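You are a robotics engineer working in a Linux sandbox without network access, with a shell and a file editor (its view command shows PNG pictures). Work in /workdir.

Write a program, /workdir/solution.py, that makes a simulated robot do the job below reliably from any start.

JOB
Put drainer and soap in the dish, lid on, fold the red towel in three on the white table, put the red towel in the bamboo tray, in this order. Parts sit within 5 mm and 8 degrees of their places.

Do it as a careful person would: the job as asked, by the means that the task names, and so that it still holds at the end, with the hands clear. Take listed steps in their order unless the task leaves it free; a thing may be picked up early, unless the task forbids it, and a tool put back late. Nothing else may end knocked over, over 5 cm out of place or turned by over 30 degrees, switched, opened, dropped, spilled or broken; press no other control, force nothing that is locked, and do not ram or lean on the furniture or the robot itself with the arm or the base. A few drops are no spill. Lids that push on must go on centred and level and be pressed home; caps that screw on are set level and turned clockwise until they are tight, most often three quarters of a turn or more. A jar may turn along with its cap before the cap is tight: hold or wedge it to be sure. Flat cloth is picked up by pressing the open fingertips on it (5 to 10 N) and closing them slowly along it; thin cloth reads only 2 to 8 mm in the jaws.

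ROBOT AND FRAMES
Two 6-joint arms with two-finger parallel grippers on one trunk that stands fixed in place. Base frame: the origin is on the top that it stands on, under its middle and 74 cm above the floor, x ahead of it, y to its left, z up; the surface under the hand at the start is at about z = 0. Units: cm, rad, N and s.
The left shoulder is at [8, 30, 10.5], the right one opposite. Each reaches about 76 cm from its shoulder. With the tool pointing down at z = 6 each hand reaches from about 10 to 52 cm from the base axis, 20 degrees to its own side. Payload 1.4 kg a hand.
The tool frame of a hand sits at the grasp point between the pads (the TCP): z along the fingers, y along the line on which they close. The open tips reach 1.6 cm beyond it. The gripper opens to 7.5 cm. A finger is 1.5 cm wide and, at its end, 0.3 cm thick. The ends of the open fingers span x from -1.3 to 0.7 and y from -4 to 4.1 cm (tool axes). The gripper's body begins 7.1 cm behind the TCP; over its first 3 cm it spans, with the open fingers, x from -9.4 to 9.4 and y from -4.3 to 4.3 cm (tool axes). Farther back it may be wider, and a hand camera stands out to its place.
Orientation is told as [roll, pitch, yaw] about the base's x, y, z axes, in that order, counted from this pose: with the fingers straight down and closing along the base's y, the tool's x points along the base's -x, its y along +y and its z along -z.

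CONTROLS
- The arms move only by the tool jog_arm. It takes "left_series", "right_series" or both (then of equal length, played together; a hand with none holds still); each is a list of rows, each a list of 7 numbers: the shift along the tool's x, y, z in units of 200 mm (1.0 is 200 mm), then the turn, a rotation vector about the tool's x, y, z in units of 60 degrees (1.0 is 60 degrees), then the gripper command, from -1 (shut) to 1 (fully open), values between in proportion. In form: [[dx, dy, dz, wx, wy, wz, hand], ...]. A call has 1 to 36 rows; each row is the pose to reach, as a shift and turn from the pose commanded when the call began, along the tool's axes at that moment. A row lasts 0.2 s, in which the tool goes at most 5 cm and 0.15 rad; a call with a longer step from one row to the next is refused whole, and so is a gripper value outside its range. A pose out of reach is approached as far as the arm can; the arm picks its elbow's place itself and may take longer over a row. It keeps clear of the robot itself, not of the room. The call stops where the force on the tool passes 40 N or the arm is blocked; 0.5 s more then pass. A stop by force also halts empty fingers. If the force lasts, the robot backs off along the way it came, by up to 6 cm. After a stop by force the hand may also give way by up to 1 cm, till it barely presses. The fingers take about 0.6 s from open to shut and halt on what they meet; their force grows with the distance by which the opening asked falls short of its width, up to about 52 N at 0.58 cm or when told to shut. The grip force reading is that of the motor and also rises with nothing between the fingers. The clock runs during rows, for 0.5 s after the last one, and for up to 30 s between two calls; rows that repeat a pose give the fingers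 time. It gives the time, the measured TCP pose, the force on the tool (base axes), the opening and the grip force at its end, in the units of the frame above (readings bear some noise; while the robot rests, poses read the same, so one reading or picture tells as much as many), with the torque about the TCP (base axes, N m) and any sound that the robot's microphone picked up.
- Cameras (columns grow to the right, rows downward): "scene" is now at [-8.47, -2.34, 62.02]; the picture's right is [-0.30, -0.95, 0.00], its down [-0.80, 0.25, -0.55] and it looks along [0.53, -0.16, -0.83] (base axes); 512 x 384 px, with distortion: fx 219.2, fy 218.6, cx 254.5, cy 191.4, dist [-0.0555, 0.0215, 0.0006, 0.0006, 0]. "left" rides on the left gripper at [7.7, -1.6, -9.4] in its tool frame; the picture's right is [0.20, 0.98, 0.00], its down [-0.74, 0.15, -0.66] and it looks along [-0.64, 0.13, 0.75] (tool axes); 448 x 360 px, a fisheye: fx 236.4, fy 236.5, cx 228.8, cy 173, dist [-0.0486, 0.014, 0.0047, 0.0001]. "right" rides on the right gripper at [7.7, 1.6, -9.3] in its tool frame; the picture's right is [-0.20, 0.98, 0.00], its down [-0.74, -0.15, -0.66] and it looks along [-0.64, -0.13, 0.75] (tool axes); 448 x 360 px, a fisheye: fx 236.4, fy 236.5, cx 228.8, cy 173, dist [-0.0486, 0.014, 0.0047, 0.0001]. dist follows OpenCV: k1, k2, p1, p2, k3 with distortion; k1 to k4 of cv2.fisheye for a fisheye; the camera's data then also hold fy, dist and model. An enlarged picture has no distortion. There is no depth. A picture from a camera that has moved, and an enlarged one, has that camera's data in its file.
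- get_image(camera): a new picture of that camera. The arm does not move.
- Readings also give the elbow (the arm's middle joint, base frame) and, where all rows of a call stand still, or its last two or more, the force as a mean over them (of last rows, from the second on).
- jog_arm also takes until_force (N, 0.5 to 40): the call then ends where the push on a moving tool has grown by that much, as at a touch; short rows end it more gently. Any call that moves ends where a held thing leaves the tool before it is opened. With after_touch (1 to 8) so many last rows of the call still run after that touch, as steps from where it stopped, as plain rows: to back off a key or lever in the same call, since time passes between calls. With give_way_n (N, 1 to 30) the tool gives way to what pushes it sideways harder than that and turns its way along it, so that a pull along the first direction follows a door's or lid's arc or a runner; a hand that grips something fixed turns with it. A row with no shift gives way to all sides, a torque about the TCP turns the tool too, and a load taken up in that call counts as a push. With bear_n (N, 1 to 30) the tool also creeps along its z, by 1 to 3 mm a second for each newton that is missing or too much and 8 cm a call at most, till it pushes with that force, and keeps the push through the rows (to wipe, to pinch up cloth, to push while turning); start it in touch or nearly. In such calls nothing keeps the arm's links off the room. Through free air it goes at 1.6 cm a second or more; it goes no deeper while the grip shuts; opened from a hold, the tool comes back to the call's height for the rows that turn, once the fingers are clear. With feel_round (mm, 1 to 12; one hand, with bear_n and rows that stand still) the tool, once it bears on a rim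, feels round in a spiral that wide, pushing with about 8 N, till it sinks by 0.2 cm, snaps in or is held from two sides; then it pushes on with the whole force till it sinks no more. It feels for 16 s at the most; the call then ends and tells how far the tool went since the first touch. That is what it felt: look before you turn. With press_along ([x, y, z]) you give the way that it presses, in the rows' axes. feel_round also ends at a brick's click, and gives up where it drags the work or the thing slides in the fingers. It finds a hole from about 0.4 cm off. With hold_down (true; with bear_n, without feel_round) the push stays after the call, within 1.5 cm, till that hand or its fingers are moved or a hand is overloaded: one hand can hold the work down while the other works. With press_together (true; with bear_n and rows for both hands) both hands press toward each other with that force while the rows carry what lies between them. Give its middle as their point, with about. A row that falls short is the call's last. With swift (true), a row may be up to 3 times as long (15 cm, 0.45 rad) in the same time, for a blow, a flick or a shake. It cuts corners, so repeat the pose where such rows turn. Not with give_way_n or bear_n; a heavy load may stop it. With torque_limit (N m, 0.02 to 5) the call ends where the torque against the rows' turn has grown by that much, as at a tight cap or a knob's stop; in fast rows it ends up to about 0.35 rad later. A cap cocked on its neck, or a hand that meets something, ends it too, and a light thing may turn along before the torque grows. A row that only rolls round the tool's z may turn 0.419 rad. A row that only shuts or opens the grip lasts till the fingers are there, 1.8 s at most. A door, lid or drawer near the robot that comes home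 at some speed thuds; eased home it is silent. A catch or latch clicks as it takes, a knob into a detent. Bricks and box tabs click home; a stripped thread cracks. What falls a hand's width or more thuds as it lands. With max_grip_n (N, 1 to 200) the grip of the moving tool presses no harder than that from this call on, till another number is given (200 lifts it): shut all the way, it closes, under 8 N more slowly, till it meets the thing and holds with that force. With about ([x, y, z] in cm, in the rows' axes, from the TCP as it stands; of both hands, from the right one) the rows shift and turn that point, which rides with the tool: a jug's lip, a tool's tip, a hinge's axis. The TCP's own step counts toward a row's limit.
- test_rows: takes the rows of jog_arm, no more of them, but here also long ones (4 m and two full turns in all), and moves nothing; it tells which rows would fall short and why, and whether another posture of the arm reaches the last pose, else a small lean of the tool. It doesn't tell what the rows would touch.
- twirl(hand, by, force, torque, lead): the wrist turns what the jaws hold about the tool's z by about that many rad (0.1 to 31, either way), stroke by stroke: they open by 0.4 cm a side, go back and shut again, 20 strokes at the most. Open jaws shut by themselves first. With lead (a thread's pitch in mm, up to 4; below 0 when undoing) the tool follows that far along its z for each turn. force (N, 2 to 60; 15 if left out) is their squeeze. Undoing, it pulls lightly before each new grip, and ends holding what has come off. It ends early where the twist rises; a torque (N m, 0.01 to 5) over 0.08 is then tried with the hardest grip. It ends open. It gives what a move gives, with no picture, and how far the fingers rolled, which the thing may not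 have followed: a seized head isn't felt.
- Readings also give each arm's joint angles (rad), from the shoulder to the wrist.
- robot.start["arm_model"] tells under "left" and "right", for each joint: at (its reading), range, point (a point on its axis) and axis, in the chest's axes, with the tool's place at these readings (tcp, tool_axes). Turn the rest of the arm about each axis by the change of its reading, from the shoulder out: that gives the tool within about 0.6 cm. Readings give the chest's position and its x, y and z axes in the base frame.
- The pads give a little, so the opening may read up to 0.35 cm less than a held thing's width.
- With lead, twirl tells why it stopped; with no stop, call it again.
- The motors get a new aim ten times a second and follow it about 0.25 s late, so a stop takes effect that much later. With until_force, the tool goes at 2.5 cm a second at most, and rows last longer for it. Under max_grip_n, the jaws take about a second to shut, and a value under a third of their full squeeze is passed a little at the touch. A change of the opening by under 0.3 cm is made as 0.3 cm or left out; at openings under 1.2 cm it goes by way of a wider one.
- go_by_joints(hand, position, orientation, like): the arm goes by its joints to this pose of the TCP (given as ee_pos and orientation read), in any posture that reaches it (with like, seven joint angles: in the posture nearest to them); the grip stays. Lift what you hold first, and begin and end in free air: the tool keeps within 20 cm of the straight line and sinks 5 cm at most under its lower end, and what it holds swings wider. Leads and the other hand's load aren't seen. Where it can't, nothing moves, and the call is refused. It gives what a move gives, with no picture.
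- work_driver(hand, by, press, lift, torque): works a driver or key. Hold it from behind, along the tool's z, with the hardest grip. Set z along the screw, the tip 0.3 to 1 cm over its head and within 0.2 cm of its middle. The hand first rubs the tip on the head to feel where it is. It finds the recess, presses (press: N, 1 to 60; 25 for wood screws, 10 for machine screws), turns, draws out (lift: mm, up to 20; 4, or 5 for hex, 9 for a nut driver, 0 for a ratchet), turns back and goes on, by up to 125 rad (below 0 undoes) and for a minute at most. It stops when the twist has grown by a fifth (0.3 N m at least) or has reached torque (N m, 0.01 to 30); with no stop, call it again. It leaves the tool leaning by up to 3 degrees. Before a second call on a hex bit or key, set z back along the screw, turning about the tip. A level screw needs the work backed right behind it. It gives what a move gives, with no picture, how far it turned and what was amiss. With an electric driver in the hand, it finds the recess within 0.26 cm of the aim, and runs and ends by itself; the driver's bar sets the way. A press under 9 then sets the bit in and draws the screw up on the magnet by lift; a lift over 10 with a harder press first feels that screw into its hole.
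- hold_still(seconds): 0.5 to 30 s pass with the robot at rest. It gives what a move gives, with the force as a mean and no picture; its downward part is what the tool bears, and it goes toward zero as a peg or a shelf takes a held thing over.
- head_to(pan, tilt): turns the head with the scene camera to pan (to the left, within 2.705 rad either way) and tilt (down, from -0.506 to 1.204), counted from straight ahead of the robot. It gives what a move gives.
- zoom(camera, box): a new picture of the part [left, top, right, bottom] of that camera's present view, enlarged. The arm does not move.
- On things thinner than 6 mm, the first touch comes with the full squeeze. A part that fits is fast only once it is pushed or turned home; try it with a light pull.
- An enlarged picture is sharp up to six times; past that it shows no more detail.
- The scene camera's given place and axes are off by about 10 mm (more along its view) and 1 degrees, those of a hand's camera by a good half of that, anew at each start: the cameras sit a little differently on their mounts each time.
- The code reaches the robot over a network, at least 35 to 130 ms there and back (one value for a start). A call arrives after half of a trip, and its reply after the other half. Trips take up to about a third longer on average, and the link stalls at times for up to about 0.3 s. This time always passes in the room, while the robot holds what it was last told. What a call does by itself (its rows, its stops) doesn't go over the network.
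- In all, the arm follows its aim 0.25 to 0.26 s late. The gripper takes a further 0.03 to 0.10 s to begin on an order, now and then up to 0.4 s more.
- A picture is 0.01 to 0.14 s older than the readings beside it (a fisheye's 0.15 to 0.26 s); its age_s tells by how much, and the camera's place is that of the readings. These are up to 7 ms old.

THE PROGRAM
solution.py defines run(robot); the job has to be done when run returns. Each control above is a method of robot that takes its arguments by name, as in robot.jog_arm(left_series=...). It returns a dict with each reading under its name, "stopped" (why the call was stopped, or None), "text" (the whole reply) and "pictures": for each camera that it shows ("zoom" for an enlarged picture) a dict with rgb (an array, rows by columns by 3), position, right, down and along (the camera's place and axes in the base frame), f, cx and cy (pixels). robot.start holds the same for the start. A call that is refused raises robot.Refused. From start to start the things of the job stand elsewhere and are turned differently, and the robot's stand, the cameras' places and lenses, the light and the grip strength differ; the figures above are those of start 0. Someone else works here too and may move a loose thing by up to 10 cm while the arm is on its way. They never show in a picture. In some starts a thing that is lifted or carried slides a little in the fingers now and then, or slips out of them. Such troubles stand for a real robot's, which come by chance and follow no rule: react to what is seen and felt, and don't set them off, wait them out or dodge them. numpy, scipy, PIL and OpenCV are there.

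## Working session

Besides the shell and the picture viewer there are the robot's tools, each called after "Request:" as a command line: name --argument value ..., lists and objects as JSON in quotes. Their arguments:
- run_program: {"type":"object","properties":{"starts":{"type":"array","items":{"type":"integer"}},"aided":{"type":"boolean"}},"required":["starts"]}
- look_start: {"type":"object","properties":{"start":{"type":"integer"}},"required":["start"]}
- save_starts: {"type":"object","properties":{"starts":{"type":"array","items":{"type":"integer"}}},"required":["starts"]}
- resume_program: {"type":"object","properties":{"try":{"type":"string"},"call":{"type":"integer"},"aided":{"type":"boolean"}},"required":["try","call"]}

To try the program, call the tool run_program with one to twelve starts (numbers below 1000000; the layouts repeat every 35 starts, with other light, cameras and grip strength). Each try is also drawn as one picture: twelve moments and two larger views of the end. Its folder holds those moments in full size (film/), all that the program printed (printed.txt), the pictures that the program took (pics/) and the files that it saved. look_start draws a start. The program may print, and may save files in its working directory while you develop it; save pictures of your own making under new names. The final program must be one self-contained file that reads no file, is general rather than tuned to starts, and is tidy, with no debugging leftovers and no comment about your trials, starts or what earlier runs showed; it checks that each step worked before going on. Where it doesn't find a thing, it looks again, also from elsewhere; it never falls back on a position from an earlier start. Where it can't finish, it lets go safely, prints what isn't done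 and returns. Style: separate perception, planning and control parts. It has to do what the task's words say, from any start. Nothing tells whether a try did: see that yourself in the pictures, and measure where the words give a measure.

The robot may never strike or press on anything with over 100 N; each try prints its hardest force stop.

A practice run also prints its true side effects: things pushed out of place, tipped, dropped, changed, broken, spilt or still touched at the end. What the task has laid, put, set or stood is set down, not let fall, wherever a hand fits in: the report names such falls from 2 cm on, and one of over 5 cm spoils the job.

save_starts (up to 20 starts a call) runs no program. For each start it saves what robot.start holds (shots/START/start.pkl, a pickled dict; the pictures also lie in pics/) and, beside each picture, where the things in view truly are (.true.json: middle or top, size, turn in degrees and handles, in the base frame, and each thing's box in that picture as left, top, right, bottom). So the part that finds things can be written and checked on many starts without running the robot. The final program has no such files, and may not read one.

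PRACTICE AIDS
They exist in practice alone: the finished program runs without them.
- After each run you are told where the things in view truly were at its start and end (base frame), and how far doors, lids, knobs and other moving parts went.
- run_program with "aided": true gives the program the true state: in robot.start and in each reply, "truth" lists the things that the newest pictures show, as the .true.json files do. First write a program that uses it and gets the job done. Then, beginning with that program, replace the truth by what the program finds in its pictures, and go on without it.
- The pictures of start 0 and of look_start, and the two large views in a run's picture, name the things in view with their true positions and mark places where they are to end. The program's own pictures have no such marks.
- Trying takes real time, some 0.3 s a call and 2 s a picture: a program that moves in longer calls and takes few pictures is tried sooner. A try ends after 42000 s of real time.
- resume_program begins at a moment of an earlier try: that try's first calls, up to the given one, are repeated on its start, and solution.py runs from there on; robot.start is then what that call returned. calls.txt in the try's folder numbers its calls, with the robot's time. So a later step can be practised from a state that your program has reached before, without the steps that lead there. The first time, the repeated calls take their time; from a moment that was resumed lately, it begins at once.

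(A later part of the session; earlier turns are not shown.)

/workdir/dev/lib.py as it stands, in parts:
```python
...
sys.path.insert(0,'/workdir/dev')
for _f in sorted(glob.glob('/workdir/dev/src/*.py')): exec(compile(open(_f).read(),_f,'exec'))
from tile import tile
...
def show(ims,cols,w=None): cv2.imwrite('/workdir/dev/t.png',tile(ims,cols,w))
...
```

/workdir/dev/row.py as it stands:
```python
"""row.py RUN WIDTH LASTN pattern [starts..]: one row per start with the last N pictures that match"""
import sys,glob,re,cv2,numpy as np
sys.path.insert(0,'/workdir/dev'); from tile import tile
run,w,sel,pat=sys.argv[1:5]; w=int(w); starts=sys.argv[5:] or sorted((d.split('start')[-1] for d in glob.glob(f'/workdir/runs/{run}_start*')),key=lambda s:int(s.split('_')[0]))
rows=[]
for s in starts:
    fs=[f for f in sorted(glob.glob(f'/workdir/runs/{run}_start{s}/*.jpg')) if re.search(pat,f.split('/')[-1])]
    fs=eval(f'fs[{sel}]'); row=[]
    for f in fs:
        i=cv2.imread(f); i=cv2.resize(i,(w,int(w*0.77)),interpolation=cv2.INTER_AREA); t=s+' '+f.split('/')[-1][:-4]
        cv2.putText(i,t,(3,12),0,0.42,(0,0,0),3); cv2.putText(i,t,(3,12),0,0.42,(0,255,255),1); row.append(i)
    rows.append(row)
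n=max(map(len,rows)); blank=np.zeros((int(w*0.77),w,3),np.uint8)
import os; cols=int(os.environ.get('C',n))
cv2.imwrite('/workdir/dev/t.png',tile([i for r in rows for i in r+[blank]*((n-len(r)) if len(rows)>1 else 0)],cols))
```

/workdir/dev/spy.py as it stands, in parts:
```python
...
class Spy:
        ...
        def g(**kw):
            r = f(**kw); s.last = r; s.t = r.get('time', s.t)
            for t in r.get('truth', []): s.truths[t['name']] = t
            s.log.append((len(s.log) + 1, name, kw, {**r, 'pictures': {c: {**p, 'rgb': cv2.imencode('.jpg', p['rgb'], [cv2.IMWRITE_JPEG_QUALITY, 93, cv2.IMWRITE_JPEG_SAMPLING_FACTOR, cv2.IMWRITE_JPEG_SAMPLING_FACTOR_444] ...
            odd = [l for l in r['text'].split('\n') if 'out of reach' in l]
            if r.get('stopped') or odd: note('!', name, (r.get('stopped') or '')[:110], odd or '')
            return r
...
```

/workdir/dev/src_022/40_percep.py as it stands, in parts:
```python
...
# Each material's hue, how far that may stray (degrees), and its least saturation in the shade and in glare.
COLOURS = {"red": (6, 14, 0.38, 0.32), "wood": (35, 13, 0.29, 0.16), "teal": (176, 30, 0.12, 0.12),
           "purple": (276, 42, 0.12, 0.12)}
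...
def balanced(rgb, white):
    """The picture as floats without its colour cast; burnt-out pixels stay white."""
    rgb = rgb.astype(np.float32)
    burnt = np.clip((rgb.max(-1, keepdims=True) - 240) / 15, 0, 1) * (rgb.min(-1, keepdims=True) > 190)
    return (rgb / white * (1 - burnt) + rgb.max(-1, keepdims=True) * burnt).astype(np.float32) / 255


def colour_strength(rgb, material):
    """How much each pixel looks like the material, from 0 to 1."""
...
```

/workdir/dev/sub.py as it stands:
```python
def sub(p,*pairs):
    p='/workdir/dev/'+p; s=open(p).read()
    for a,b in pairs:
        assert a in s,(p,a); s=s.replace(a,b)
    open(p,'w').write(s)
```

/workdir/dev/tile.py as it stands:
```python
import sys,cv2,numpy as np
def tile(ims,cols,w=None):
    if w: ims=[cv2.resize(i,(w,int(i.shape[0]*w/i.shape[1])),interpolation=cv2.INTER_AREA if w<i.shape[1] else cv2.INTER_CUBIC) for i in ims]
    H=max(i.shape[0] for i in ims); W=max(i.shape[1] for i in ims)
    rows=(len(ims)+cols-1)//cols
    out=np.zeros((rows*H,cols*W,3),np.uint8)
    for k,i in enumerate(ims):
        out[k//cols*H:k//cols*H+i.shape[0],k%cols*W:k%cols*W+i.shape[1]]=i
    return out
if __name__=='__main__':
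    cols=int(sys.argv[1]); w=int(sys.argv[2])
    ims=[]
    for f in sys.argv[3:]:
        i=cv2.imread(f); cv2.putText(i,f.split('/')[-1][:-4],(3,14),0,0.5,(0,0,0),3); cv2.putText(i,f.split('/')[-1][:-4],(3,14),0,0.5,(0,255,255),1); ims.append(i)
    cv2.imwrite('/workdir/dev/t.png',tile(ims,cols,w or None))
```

```bash
cd /workdir/dev && echo "def truth_error(s): return None" >> lib.py && sed -i "s#glob.glob('/workdir/dev/src/\*.py')#glob.glob('/workdir/dev/'+os.environ.get('SRC','src')+'/*.py')#" lib.py && (SRC=src_022 python3 t24.py > /tmp/a.txt & python3 t24.py > /tmp/b.txt; wait); cat /tmp/a.txt; echo; cat /tmp/b.txt
```

```text
rel 58 54 xy [1.19 1.29 1.33] z [-0.12 -0.08  0.06  0.84  1.06] dishz -0.36 0.38 0.36
rel rest 228 xy [0.16 0.34 1.62] z [-1.13 -0.17  0.01  0.25  1.19] dishz -0.09 0.37 0.38
[('0_start10', 51), ('0_start25', 69), ('0_start25', 71), ('0_start34', 48), ('0_start8', 48), ('0_start8', 50), ('0_start8', 58), ('1_start0', 56), ('1_start10', 53), ('2_start122', 53), ('2_start122', 55), ('2_start130', 83), ('2_start130', 85), ('2_start159', 45)]
sits 58 14 xy [ 1.15 12.73 12.73] z [0.  0.  0.  0.3 0.3] dishz 0.0 0.0 0.0
sits rest 61 xy [ 0.12  0.25 12.73] z [0. 0. 0. 0. 0.] dishz 0.0 0.0 0.0
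[('0_start5', 36), ('2_start130', 89), ('2_start5', 35), ('2_start58', 39), ('2_start58', 65), ('2_start58', 91), ('2_start58', 233), ('2_start58', 261), ('2_start58', 285), ('2_start58', 313), ('2_start58', 337), ('2_start58', 365), ('2_start58', 399)]

rel 58 54 xy [1.18 1.28 1.33] z [-0.28 -0.1   0.01  0.4   0.94] dishz -0.16 0.27 0.3
rel rest 228 xy [0.16 0.33 1.63] z [-1.12 -0.17 -0.01  0.17  0.91] dishz -0.05 0.32 0.35
[('0_start10', 51), ('0_start34', 48), ('0_start8', 50), ('0_start8', 58), ('1_start0', 56), ('1_start10', 53), ('2_start122', 53), ('2_start122', 55), ('2_start159', 45), ('2_start159', 47), ('2_start159', 49), ('2_start43', 49), ('2_start43', 51), ('2_start43', 53)]
sits 58 14 xy [ 0.69  1.23 12.73] z [0.  0.  0.  0.3 0.3] dishz 0.0 0.0 0.0
sits rest 61 xy [ 0.12  0.23 12.73] z [0. 0. 0. 0. 0.] dishz 0.0 0.0 0.0
[('0_start5', 36), ('2_start130', 89), ('2_start5', 35), ('2_start58', 65), ('2_start58', 91), ('2_start58', 233), ('2_start58', 261), ('2_start58', 313), ('2_start58', 337), ('2_start58', 365)]
```

```bash
cd /workdir && python3 dev/tile.py 4 400 runs/022_start58/{085_dish,085_drainer,087_dish,091_dish,091_drainer,233_dish}.jpg runs/022_start130/089_*.jpg runs/022_start5/035_*.jpg runs/022_start43/053_*.jpg; grep -E "^(7[5-9]|8[0-9]|9[01]) " runs/022_start58/out.txt | cut -d' ' -f1,3- | cut -c1-110; grep -hE "^89 " runs/022_start130/out.txt | cut -d' ' -f1,3-;  grep -hE "^35 " runs/022_start5/out.txt | cut -d' ' -f1,3-
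```

```text
75 fit drainer 0.99 1.00 [-0.22,-0.59,-0.02] [-1.06,0.22,1.94]
77 fit drainer 0.98 0.97 [0.03,-0.03,-0.02] [-0.12,0.08,-0.36]
78 at grip [0.02,0.29,-0.09]
79 width 5.12 26.00
81 width 5.12 26.20
81 fit drainer 0.77 0.69 [0.14,-0.04,0.1] [0.63,-0.8,0.53]
83 width 5.12 26.40
83 fit drainer 0.76 0.70 [0.01,-0.05,-0.02] [0.11,-0.29,0.03]
83 fit dish 0.83 0.50 [0.91,-0.43,-0.44] [0.16,0.05,1.13]
83 relative [0.96,-0.23,3.39] -0.63 true [0.34,0.28,3.15,-1.00,0]
85 width 5.12 26.20
85 fit drainer 0.81 0.71 [0.03,0.01,0.01] [0.14,-0.08,-0.04]
85 fit dish 0.83 0.56 [0.01,0.09,-0.28] [0.36,0.22,0.37]
85 relative [0.03,-0.01,3.28] -0.62 true [1.21,0.08,2.75,-1.00,0]
87 width 5.12 25.90
87 fit drainer 0.82 0.71 [-0.03,0.04,0.03] [-0.07,0.04,-0.04]
87 fit dish 0.70 0.67 [-0.02,0.01,-0.05] [0.61,0.49,-0.07]
87 relative [0.11,0.03,1.94] -0.20 true [1.12,0.05,1.35,-1.00,0]
91 fit drainer 0.97 1.00 [-0.32,-0.03,1.27] [-1.57,-3.48,-0.83]
91 fit dish 0.71 0.75 [-0.06,-0.02,-0.08] [0.01,0.05,-0.62]
91 SITS drainer [0.27,0.04,1.95] 3.87 true [0.90,0.11,0.95,-1.00,5]
89 fit soap 0.95 0.68 [0.3,-0.19,-0.16] [0.51,-0.94,-0.66]
89 fit dish 0.92 0.78 [0.02,0.01,0.2] [-0.16,-0.22,0.03]
89 SITS soap [-0.35,-0.0,1.53] 0.96 true [-0.02,0.22,1.95,0.00,0]
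35 fit drainer 1.00 1.00 [-0.22,0.1,0.66] [-1.47,3.79,-0.05]
35 fit dish 0.82 0.76 [-0.23,0.13,-0.18] [0.1,-0.19,0.42]
35 SITS drainer [-0.01,-0.04,1.44] 4.25 true [-0.19,-0.07,0.65,-1.00,0]
```

View /workdir/dev/t.png

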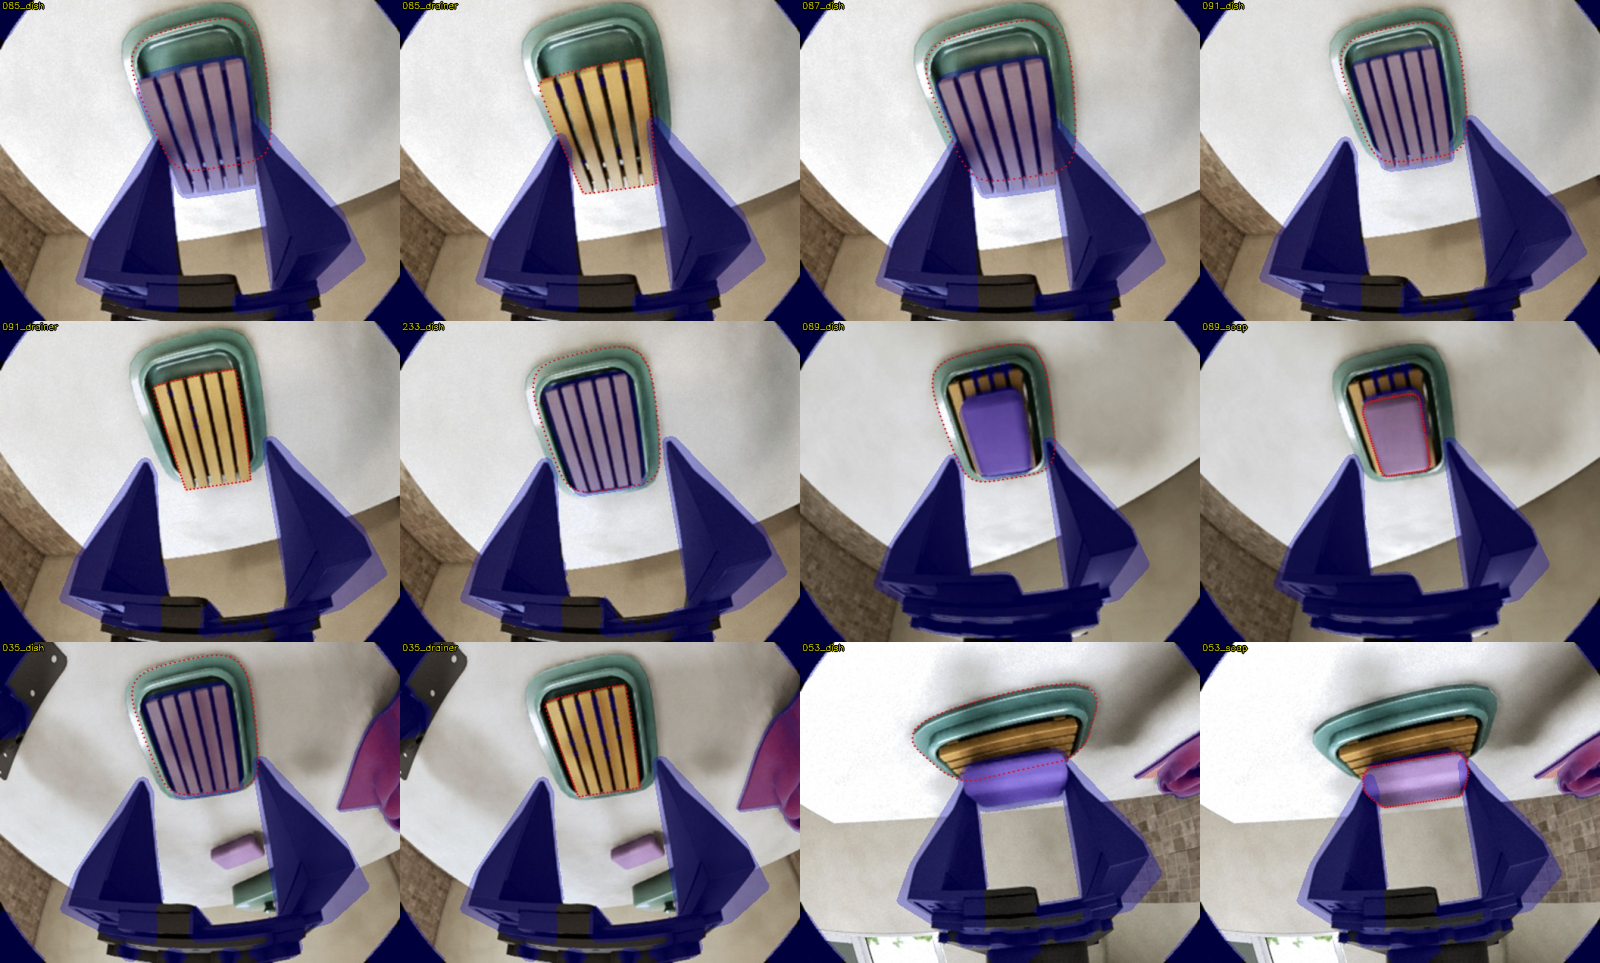

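```bash
cd /workdir/dev && cat > t25.py <<'EOF'
from lib import *
D=sum([pickle.load(open(f,'rb')) for f in sorted(glob.glob('hand_*.pkl'))],[])
ims=[]
for run,k in (('022_start58',85),('022_start5',35),('022_start130',89),('020_start25',69),('022_start159',45)):
    e=next(e for e in D if e['run']==run and e['k']==k); rgb=balanced(cv2.imdecode(e['jpg'],1),e['white'])[:240,100:340]
    hsv=cv2.cvtColor(cv2.GaussianBlur(rgb,(0,0),0.8),cv2.COLOR_RGB2HSV); g=cv2.GaussianBlur(rgb,(0,0),0.8)
    gr=(g[...,1]-g[...,0])/(g[...,1]+0.03)
    if k==85: print(e['white']); print(np.c_[hsv[0:34:3,120],gr[0:34:3,120]])
    grey=lambda a: cv2.cvtColor((np.clip(a,0,1)*255).astype(np.uint8),cv2.COLOR_GRAY2BGR)
    ims+=[(np.clip(rgb,0,1)*255).astype(np.uint8)[...,::-1],grey(colour_strength(rgb,'teal')),grey(gr/0.1-0.1)]
show([ims[3*j+i] for i in range(3) for j in range(5)],5,300)
EOF
python3 t25.py
```

```text
[1.04 1.01 0.95]
[[ 40.98   0.14   0.71  -0.04]
 [ 41.56   0.16   0.64  -0.05]
 [ 77.04   0.12   0.58   0.03]
 [146.36   0.21   0.55   0.2 ]
 [146.65   0.26   0.49   0.25]
 [145.17   0.26   0.46   0.25]
 [146.83   0.26   0.41   0.24]
 [142.15   0.26   0.32   0.24]
 [139.61   0.2    0.45   0.19]
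 [150.88   0.15   0.67   0.14]
 [167.02   0.13   0.68   0.13]
 [150.72   0.22   0.38   0.21]]
```

```bash
cd /workdir/dev && python3 - <<'EOF'
from sub import sub
sub('src/40_percep.py',('"teal": (176, 30, 0.12, 0.12)','"teal": (160, 48, 0.12, 0.12)'))
EOF
(python3 t24.py > /tmp/a.txt & X='FIRST=np.array([1.5,1.5,0.3,0.03,0.03,0.1]);NEXT=np.array([1,1,0.15,0.02,0.02,0.05])' python3 t24.py > /tmp/b.txt; wait); cat /tmp/a.txt; echo; cat /tmp/b.txt
```

```text
rel 58 54 xy [0.12 0.18 0.29] z [-0.17 -0.13 -0.04  0.07  1.01] dishz -0.06 0.2 0.23
rel rest 228 xy [0.16 0.33 1.63] z [-1.12 -0.19 -0.03  0.12  0.89] dishz -0.02 0.3 0.34
[('0_start10', 51), ('0_start8', 50), ('0_start8', 58), ('1_start0', 56), ('1_start10', 53), ('2_start122', 53), ('2_start122', 55), ('2_start159', 45), ('2_start159', 47), ('2_start159', 49), ('2_start43', 49), ('2_start43', 51), ('2_start43', 53), ('2_start43', 55)]
sits 58 14 xy [0.13 0.19 0.21] z [0.  0.  0.  0.3 0.3] dishz 0.0 0.0 0.0
sits rest 61 xy [ 0.11  0.23 12.73] z [0. 0. 0. 0. 0.] dishz 0.0 0.0 0.0
[('0_start5', 36), ('2_start130', 89)]

rel 58 54 xy [0.12 0.18 0.3 ] z [-0.19 -0.14 -0.07  0.02  0.1 ] dishz 0.01 0.04 0.15
rel rest 228 xy [0.16 0.34 1.67] z [-0.99 -0.19 -0.04  0.06  0.35] dishz 0.01 0.26 0.32
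[('0_start10', 51), ('0_start8', 50), ('0_start8', 52), ('0_start8', 56), ('0_start8', 58), ('1_start0', 56), ('1_start10', 53), ('2_start122', 53), ('2_start122', 55), ('2_start159', 45), ('2_start159', 47), ('2_start159', 49), ('2_start43', 49), ('2_start43', 51)]
sits 58 14 xy [0.12 0.17 0.18] z [0.  0.  0.  0.3 0.3] dishz 0.0 0.0 0.0
sits rest 61 xy [0.12 0.23 0.42] z [0. 0. 0. 0. 0.] dishz 0.0 0.0 0.0
[('2_start130', 89)]
```

```bash
cd /workdir && for d in runs/021_* runs/022_*; do echo "${d##*start} $(grep 'plan soap' $d/out.txt | tail -1 | cut -d' ' -f6,7) | $(grep -B12 'SITS soap' $d/out.txt | grep relative | tail -1 | cut -d' ' -f4,7) | $(grep 'SITS soap' $d/out.txt | tail -1 | cut -d' ' -f5,8) | $(grep 'seat error soap' $d/out.txt | tail -1 | cut -d' ' -f6,7) $(grep 'seat error lid' $d/out.txt | tail -1 | cut -d' ' -f8)"; done
```

```text
0 0.00 4.00 | [-0.08,0.15,2.54] [-0.08,0.31,2.55,0.00,1] | [0.0,0.16,1.86] [-0.16,0.25,1.95,0.00,0] | [-0.5,0.21,-0.0] [-0.14,0.08,0.0] [-0.17,-0.11,0.55,0.00,0]
10 0.75 6.20 | [0.08,-0.14,2.6] [-0.12,0.08,2.65,-1.00,2] | [0.24,-0.12,1.84] [-0.21,0.06,1.95,-1.00,0] | [-0.18,0.21,-0.02] [-0.2,0.18,-0.0] [0.08,0.12,0.55,1.00,0]
2 0.00 4.00 | [0.0,-0.02,2.53] [-0.11,-0.19,2.45,-1.00,1] | [0.16,0.17,1.94] [-0.22,-0.29,1.95,-1.00,0] | [-0.4,0.24,-0.01] [-0.18,0.15,-0.0] [0.11,0.19,0.55,0.00,0]
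22 0.00 4.00 | [-0.08,0.12,2.64] [-0.17,0.15,2.75,-1.00,2] | [0.09,0.15,1.73] [-0.07,0.19,1.95,-1.00,0] | [-0.17,0.04,-0.02] [-0.11,0.13,-0.03] [0.15,0.17,0.55,0.00,0]
4 0.22 4.00 | [-0.04,0.14,2.17] [-0.07,0.19,2.25,0.00,2] | [-0.04,-0.15,2.0] [0.03,-0.09,1.95,0.00,0] | [-0.04,0.07,-0.01] [0.14,-0.08,-0.0] [0.25,0.19,0.55,0.00,0]
9 0.30 4.00 | [0.14,-0.04,2.64] [0.22,0.03,2.65,0.00,2] | [0.24,0.04,1.94] [0.22,0.03,1.95,0.00,0] | [-0.17,0.23,-0.01] [-0.13,0.21,0.02] [0.06,-0.13,0.55,0.00,0]
122 0.30 6.20 | [0.1,0.09,2.48] [0.16,0.16,2.65,0.00,1] | [0.01,0.16,1.82] [0.07,0.19,1.95,-1.00,0] | [-0.29,0.07,0.01] [-0.15,-0.06,-0.02] [0.00,0.00,0.55,0.00,0]
130 0.00 4.00 | [-0.03,-0.04,2.78] [0.01,0.36,2.95,0.00,6] | [-0.35,-0.0,1.53] [-0.02,0.22,1.95,0.00,0] | [0.02,0.24,-0.0] [0.29,-0.19,-0.01] [0.27,-0.07,0.55,0.00,0]
159 0.22 4.00 | [-0.08,0.02,2.96] [0.27,0.16,3.05,1.00,2] | [-0.17,0.01,1.73] [0.08,0.12,1.95,1.00,0] | [0.02,0.14,-0.01] [0.16,-0.04,0.01] [0.12,-0.08,0.55,-1.00,0]
167 0.00 4.00 | [-0.09,-0.05,2.54] [-0.06,-0.13,2.55,0.00,2] | [-0.11,-0.05,1.85] [-0.06,-0.13,1.95,0.00,0] | [0.15,-0.04,-0.02] [0.0,-0.12,-0.02] [-0.06,-0.13,0.55,0.00,0]
195  |  |  |  
204 0.30 4.00 | [-0.04,-0.06,2.52] [0.00,0.00,2.55,1.00,1] | [-0.04,0.11,1.85] [-0.09,0.18,1.95,0.00,0] | [-0.17,-0.03,-0.0] [-0.11,0.01,-0.0] [-0.09,-0.05,0.55,1.00,0]
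21 0.00 4.00 | [-0.09,-0.01,2.82] [-0.10,0.02,3.05,-1.00,1] | [-0.12,0.16,1.68] [-0.17,0.14,1.95,-1.00,0] | [-0.35,0.27,-0.02] [-0.15,0.14,-0.02] [0.08,-0.12,0.55,0.00,0]
43 0.60 6.20 | [0.16,0.0,2.58] [-0.09,0.05,2.55,0.00,3] | [-0.08,-0.18,1.88] [0.09,0.18,1.95,0.00,0] | [0.16,0.06,0.01] [0.19,0.02,-0.01] [0.22,0.23,0.55,0.00,0]
5 0.00 4.00 | [0.14,-0.03,2.57] [0.13,-0.06,1.95,-2.00,1] | [-0.1,0.26,2.32] [0.09,0.04,1.95,-2.00,0] | [-0.25,0.06,-0.04] [-0.02,-0.28,-0.02] [-0.22,0.02,0.55,0.00,0]
58  |  |  |  
82 0.00 4.00 | [0.03,0.13,2.56] [0.00,0.00,2.75,0.00,2] | [-0.15,0.1,1.67] [0.03,-0.10,1.95,0.00,0] | [-0.2,0.13,-0.02] [0.12,-0.14,-0.02] [-0.15,0.16,0.55,0.00,0]
94 0.15 4.00 | [-0.05,0.15,2.71] [0.07,0.07,2.05,-1.00,3] | [-0.24,0.02,2.66] [0.15,0.14,1.95,-1.00,0] | [0.13,0.12,-0.02] [0.17,-0.18,-0.01] [0.07,0.07,0.55,1.00,0]
```

```bash
cd /workdir && grep -E "^(9[6-9]|10[0-9]|11[0-5]) .*(relative|plan|fit dish)" runs/022_start5/out.txt | cut -d' ' -f1,3- | cut -c1-110; sed -n 8,30p runs/022_start195/out.txt | cut -d' ' -f1,3- | cut -c1-120; ls runs/022_start195/pics | head -40 | tail -18 | tr '\n' ' '; python3 dev/tile.py 3 500 runs/022_start5/{109_dish,109_lid}.jpg $(ls runs/022_start195/pics/*zoom.png | tail -1)
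```

```text
100 fit dish 1.00 0.36 [0.09,-0.02,0.01] [-0.02,-0.0,0.01]
100 relative [-0.77,0.03,5.24] 0.97 true [-0.63,-0.04,5.35,1.00,3]
102 fit dish 1.00 0.32 [0.12,-0.12,0.0] [-0.0,-0.0,0.01]
102 relative [0.22,-0.17,5.37] 0.19 true [0.39,-0.17,5.45,1.00,3]
104 fit dish 0.97 0.39 [0.36,-0.17,0.01] [-0.01,-0.01,0.52]
104 relative [0.24,0.22,1.55] -0.37 true [0.28,0.11,1.65,0.00,2]
106 fit dish 1.00 0.32 [0.32,-0.2,0.0] [-0.01,-0.01,0.52]
106 relative [0.28,0.39,1.47] -0.30 true [0.24,0.21,1.55,1.00,2]
108 fit dish 1.00 0.36 [0.3,-0.22,0.01] [-0.01,-0.0,0.29]
108 relative [0.21,0.23,1.55] 0.04 true [0.19,0.07,1.65,1.00,2]
110 fit dish 1.00 0.35 [0.32,-0.24,0.01] [-0.01,-0.0,0.06]
110 relative [0.22,0.23,1.62] 0.13 true [0.13,-0.06,1.65,1.00,2]
112 fit dish 1.00 0.38 [0.28,-0.18,0.01] [-0.01,0.0,-0.07]
112 relative [-0.01,0.34,1.72] 0.23 true [-0.04,0.09,1.75,1.00,3]
114 fit dish 1.00 0.35 [0.19,-0.08,0.01] [-0.01,-0.0,0.29]
114 relative [0.03,0.3,1.82] -0.39 true [0.00,0.00,1.85,0.00,3]
14 fit drainer 1.00 1.00 [-0.08,0.57,-0.13] [1.65,0.76,0.45]
16 fit drainer 1.00 1.00 [-0.0,0.01,-0.1] [0.53,-0.75,0.19]
17 at grip [-0.12,-0.32,-0.25]
18 width 5.13 23.50
20 width 5.13 23.60
20 fit drainer 0.88 0.67 [0.08,-0.05,0.38] [0.52,-0.04,-0.29]
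21 ! jog_arm stopped in row 11 (right hand): the held thing left the tool; the commanded pose is now the measured one 
21 failed carrying the drainer was cut short
28 found dish 0.89 [32.42,-30.44,-0.0]
29 found lid 1.00 [14.54,-16.66,0.0]
31 found soap 0.98 [49.03,-24.09,0.0]
33 found drainer 0.85 [31.98,-21.35,0.0]
33 seat error drainer [-0.44,9.1,-1.11] None [8.04,4.30,0.25,-64.00,6]
33 failed no hand can move the drainer
35 found dish 0.90 [32.41,-30.44,0.0]
36 found lid 1.00 [14.55,-16.65,0.0]
38 found soap 0.98 [49.03,-24.09,0.0]
39 found drainer 0.83 [31.98,-21.34,0.0]
39 seat error drainer [-0.43,9.11,-1.11] None [8.04,4.30,0.25,-64.00,6]
39 failed no hand can move the drainer
41 found dish 0.90 [32.42,-30.45,-0.0]
42 found lid 1.00 [14.54,-16.66,0.0]
44 found soap 0.99 [49.03,-24.09,0.0]
011_zoom.json 011_zoom.png 012_zoom.json 012_zoom.png 014_right.json 014_right.png 017_right.json 017_right.png 021_right.json 021_right.png 030_scene.json 030_scene.png 031_zoom.json 031_zoom.png 032_zoom.json 032_zoom.png 033_scene.json 033_scene.png [ WARN:0@0.007] global loadsave.cpp:275 findDecoder imread_('runs/022_start5/109_dish.jpg'): can't open/read file: check file path/integrity
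[ WARN:0@0.007] global loadsave.cpp:275 findDecoder imread_('runs/022_start5/109_lid.jpg'): can't open/read file: check file path/integrity
Traceback (most recent call last):
  File "/workdir/dev/tile.py", line 15, in <module>
    cv2.imwrite('/workdir/dev/t.png',tile(ims,cols,w or None))
                                     ~~~~^^^^^^^^^^^^^^^^^^^^
  File "/workdir/dev/tile.py", line 3, in tile
    if w: ims=[cv2.resize(i,(w,int(i.shape[0]*w/i.shape[1])),interpolation=cv2.INTER_AREA if w<i.shape[1] else cv2.INTER_CUBIC) for i in ims]
                                   ^^^^^^^
AttributeError: 'NoneType' object has no attribute 'shape'
```

```bash
cd /workdir && python3 dev/tile.py 3 500 runs/022_start5/108_dish.jpg $(ls runs/022_start195/pics/*zoom.png | tail -1) $(ls runs/022_start195/pics/*scene.png | tail -1)
```

```text
(no output)
```

View /workdir/dev/t.png

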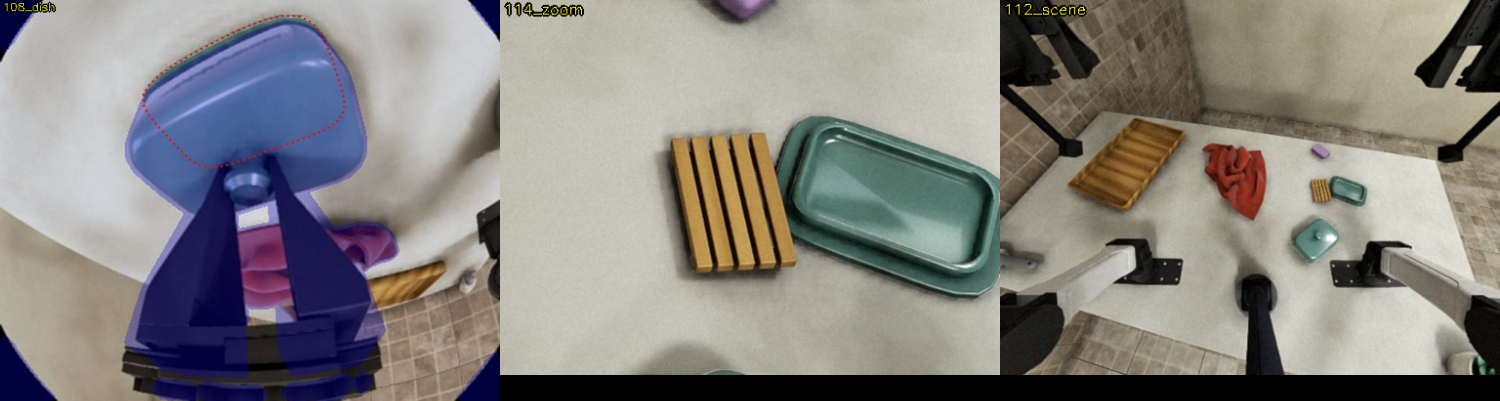

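```bash
cd /workdir && for d in runs/022_start*; do grep -E "touch|slid|shut|RES" $d/out.txt | cut -d' ' -f3- | tr '\n' ' ' | sed 's/touch/\ntouch/g' | grep -E "RES (A|F)" | sed 's/ stagger.*//'; done | cut -c1-190; python3 dev/row.py 022 260 :6 "_[AF]_[abc]" 43 82 204
```

```text
touch [-0.1,0.08,0.03] [0.00,0.40,8.20] 0.30 slid [-0.36,0.99,0.06] [-0.80,1.50,2.70] 0.26 shut -6.68 0.83 1.19 RES F left w 1.16 z [9.4,15.4]
touch [-0.11,-0.18,-0.05] [-5.10,-2.60,4.30] 0.22 slid [-0.3,-0.31,0.1] [-7.20,-3.50,-0.20] 0.20 shut -4.97 1.06 1.09 RES A right w 1.09 z [10.5,13.3]
touch [-0.11,0.0,0.19] [-2.50,1.90,8.30] 0.30 slid [0.24,0.64,0.36] [-3.20,1.30,2.00] 0.26 shut -6.52 0.78 1.11 RES F left w 1.08 z [11.1,13.3]
touch [0.49,0.24,0.18] [2.70,-0.10,6.30] 0.22 slid [0.13,-0.42,0.11] [-0.90,-3.00,0.00] 0.20 shut -4.60 1.01 0.96 RES A right w 0.93 z [7.5,15.3]
touch [0.03,-0.08,-0.01] [-0.60,0.40,6.40] 0.30 slid [-0.05,-0.28,0.2] [4.50,0.30,0.90] 0.28 shut -6.55 1.09 1.15 RES F right w 1.12 z [12.9,13.6]
touch [0.34,-0.29,0.18] [-1.80,0.80,5.00] 0.23 slid [-0.09,0.16,0.19] [-4.50,4.70,-0.70] 0.21 shut -5.18 1.43 1.15 RES A left w 1.12 z [10.0,13.9]
touch [-0.15,0.02,0.08] [5.50,3.60,9.90] 0.22 shut -4.35 1.00 1.15 RES E right w 1.08 z [8.2,14.1]
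touch [-0.17,-0.18,0.07] [0.10,-1.20,4.60] 0.21 slid [-0.06,-0.34,0.08] [0.40,0.40,0.30] 0.20 shut -4.74 0.77 1.15 RES A right w 1.08 z [11.3,15.1]
touch [0.04,0.15,-0.02] [-0.80,-0.60,7.60] 0.29 slid [-0.11,0.71,0.07] [-2.80,2.50,1.40] 0.27 shut -6.74 1.16 1.12 RES F left w 1.07 z [12.3,14.7]
touch [0.04,-0.07,-0.07] [-3.30,-2.80,4.80] 0.21 slid [-0.16,-0.42,0.17] [-1.10,-0.90,0.50] 0.20 shut -4.92 1.10 1.09 RES A right w 1.07 z [10.9,15.6]
touch [0.03,-0.18,0.02] [-0.60,0.30,7.40] 0.29 slid [-0.09,-0.26,0.06] [-7.10,-4.20,-0.60] 0.28 shut -7.32 1.52 0.99 RES F right w 0.97 z [9.9,15.9]
touch [-0.17,-0.08,0.0] [-0.70,1.60,7.80] 0.21 slid [-0.2,0.46,0.04] [-4.90,3.20,-0.30] 0.20 shut -4.58 0.62 1.01 RES A left w 0.92 z [10.6,13.7]
touch [-0.02,-0.19,-0.14] [-1.40,0.30,8.30] 0.29 slid [0.34,-0.6,0.12] [8.40,-3.20,3.30] 0.27 shut -6.79 0.87 0.96 RES F right w 0.96 z [12.1,14.4]
touch [0.05,0.13,0.02] [6.90,-5.40,6.20] 0.22 slid [-0.39,0.04,0.17] [0.30,0.90,-0.60] 0.21 shut -4.39 0.66 0.90 RES A left w 0.90 z [12.5,13.1]
```

```bash
cd /workdir; ls dev dev/src dev/exp runs; wc -l dev/src/*
```

```text
dev:
exp
fake.py
hand_020_0.pkl
hand_020_1.pkl
hand_020_2.pkl
k0.py
lib.py
maps.py
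mk.sh
replay.py
row.py
sheet.py
sheet0.png
sheet1.png
sheet2.png
sheet3.png
spy.py
src
src_022
sub.py
sum.sh
t.png
t1.py
t10.py
t11.py
t12.py
t13.py
t14.py
t15.py
t16.py
t17.py
t18.py
t19.py
t2.png
t2.py
t20.py
t21.py
t22.py
t23.py
t24.py
t25.py
t3.py
t4.py
t5.py
t6.py
t7.py
t8.py
t9.py
tile.py
var.sh

dev/exp:
c2.py
c3.py
c4.py
cl.py
e1.py
e10.py
e11.py
e2.py
e3.py
e4.py
e5.py
e6.py
e7.py
e8.py
e9.py
oldplan.py
oldsteer.py
p1.py
p2.py

dev/src:
10_head.py
20_geom.py
30_control.py
40_percep.py
42_things.py
44_scene.py
45_towel.py
50_plan.py
52_plan_parts.py
54_plan_towel.py
60_job.py
62_job_towel.py

runs:
004_start0
005_start0
006_start0
007_start34
008_start0
008_start1
008_start10
008_start11
008_start2
008_start3
008_start4
008_start5
008_start6
008_start7
008_start8
008_start9
009_start127
009_start162
009_start197
009_start22
009_start57
009_start92
010_start22
010_start23
010_start25
010_start32
011_start127
011_start162
011_start197
011_start22
011_start57
011_start92
012_start127
012_start162
012_start197
012_start22
012_start57
012_start92
013_start127
013_start162
013_start197
013_start22
013_start57
013_start92
014_start22
015_start127
015_start162
015_start197
015_start22
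015_start232
015_start267
015_start302
015_start337
015_start372
015_start407
015_start57
015_start92
016_start127
016_start162
016_start197
016_start22
016_start232
016_start267
016_start302
016_start337
016_start372
016_start407
016_start57
016_start92
017_start127
017_start162
017_start197
017_start22
017_start232
017_start267
017_start302
017_start337
017_start372
017_start407
017_start57
017_start92
018_start0
018_start1
018_start2
018_start3
018_start4
018_start5
019_start0
019_start10
019_start16
019_start2
019_start25
019_start26
019_start33
019_start34
019_start4
019_start5
019_start6
019_start8
020_start0
020_start10
020_start11
020_start19
020_start2
020_start25
020_start33
020_start34
020_start4
020_start5
020_start6
020_start8
021_start0
021_start10
021_start2
021_start22
021_start4
021_start9
022_start122
022_start130
022_start159
022_start167
022_start195
022_start204
022_start21
022_start43
022_start5
022_start58
022_start82
022_start94
    23 dev/src/10_head.py
   235 dev/src/20_geom.py
   116 dev/src/30_control.py
   279 dev/src/40_percep.py
   185 dev/src/42_things.py
   120 dev/src/44_scene.py
   148 dev/src/45_towel.py
    90 dev/src/50_plan.py
   178 dev/src/52_plan_parts.py
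   311 dev/src/54_plan_towel.py
   251 dev/src/60_job.py
   150 dev/src/62_job_towel.py
  2086 total
```

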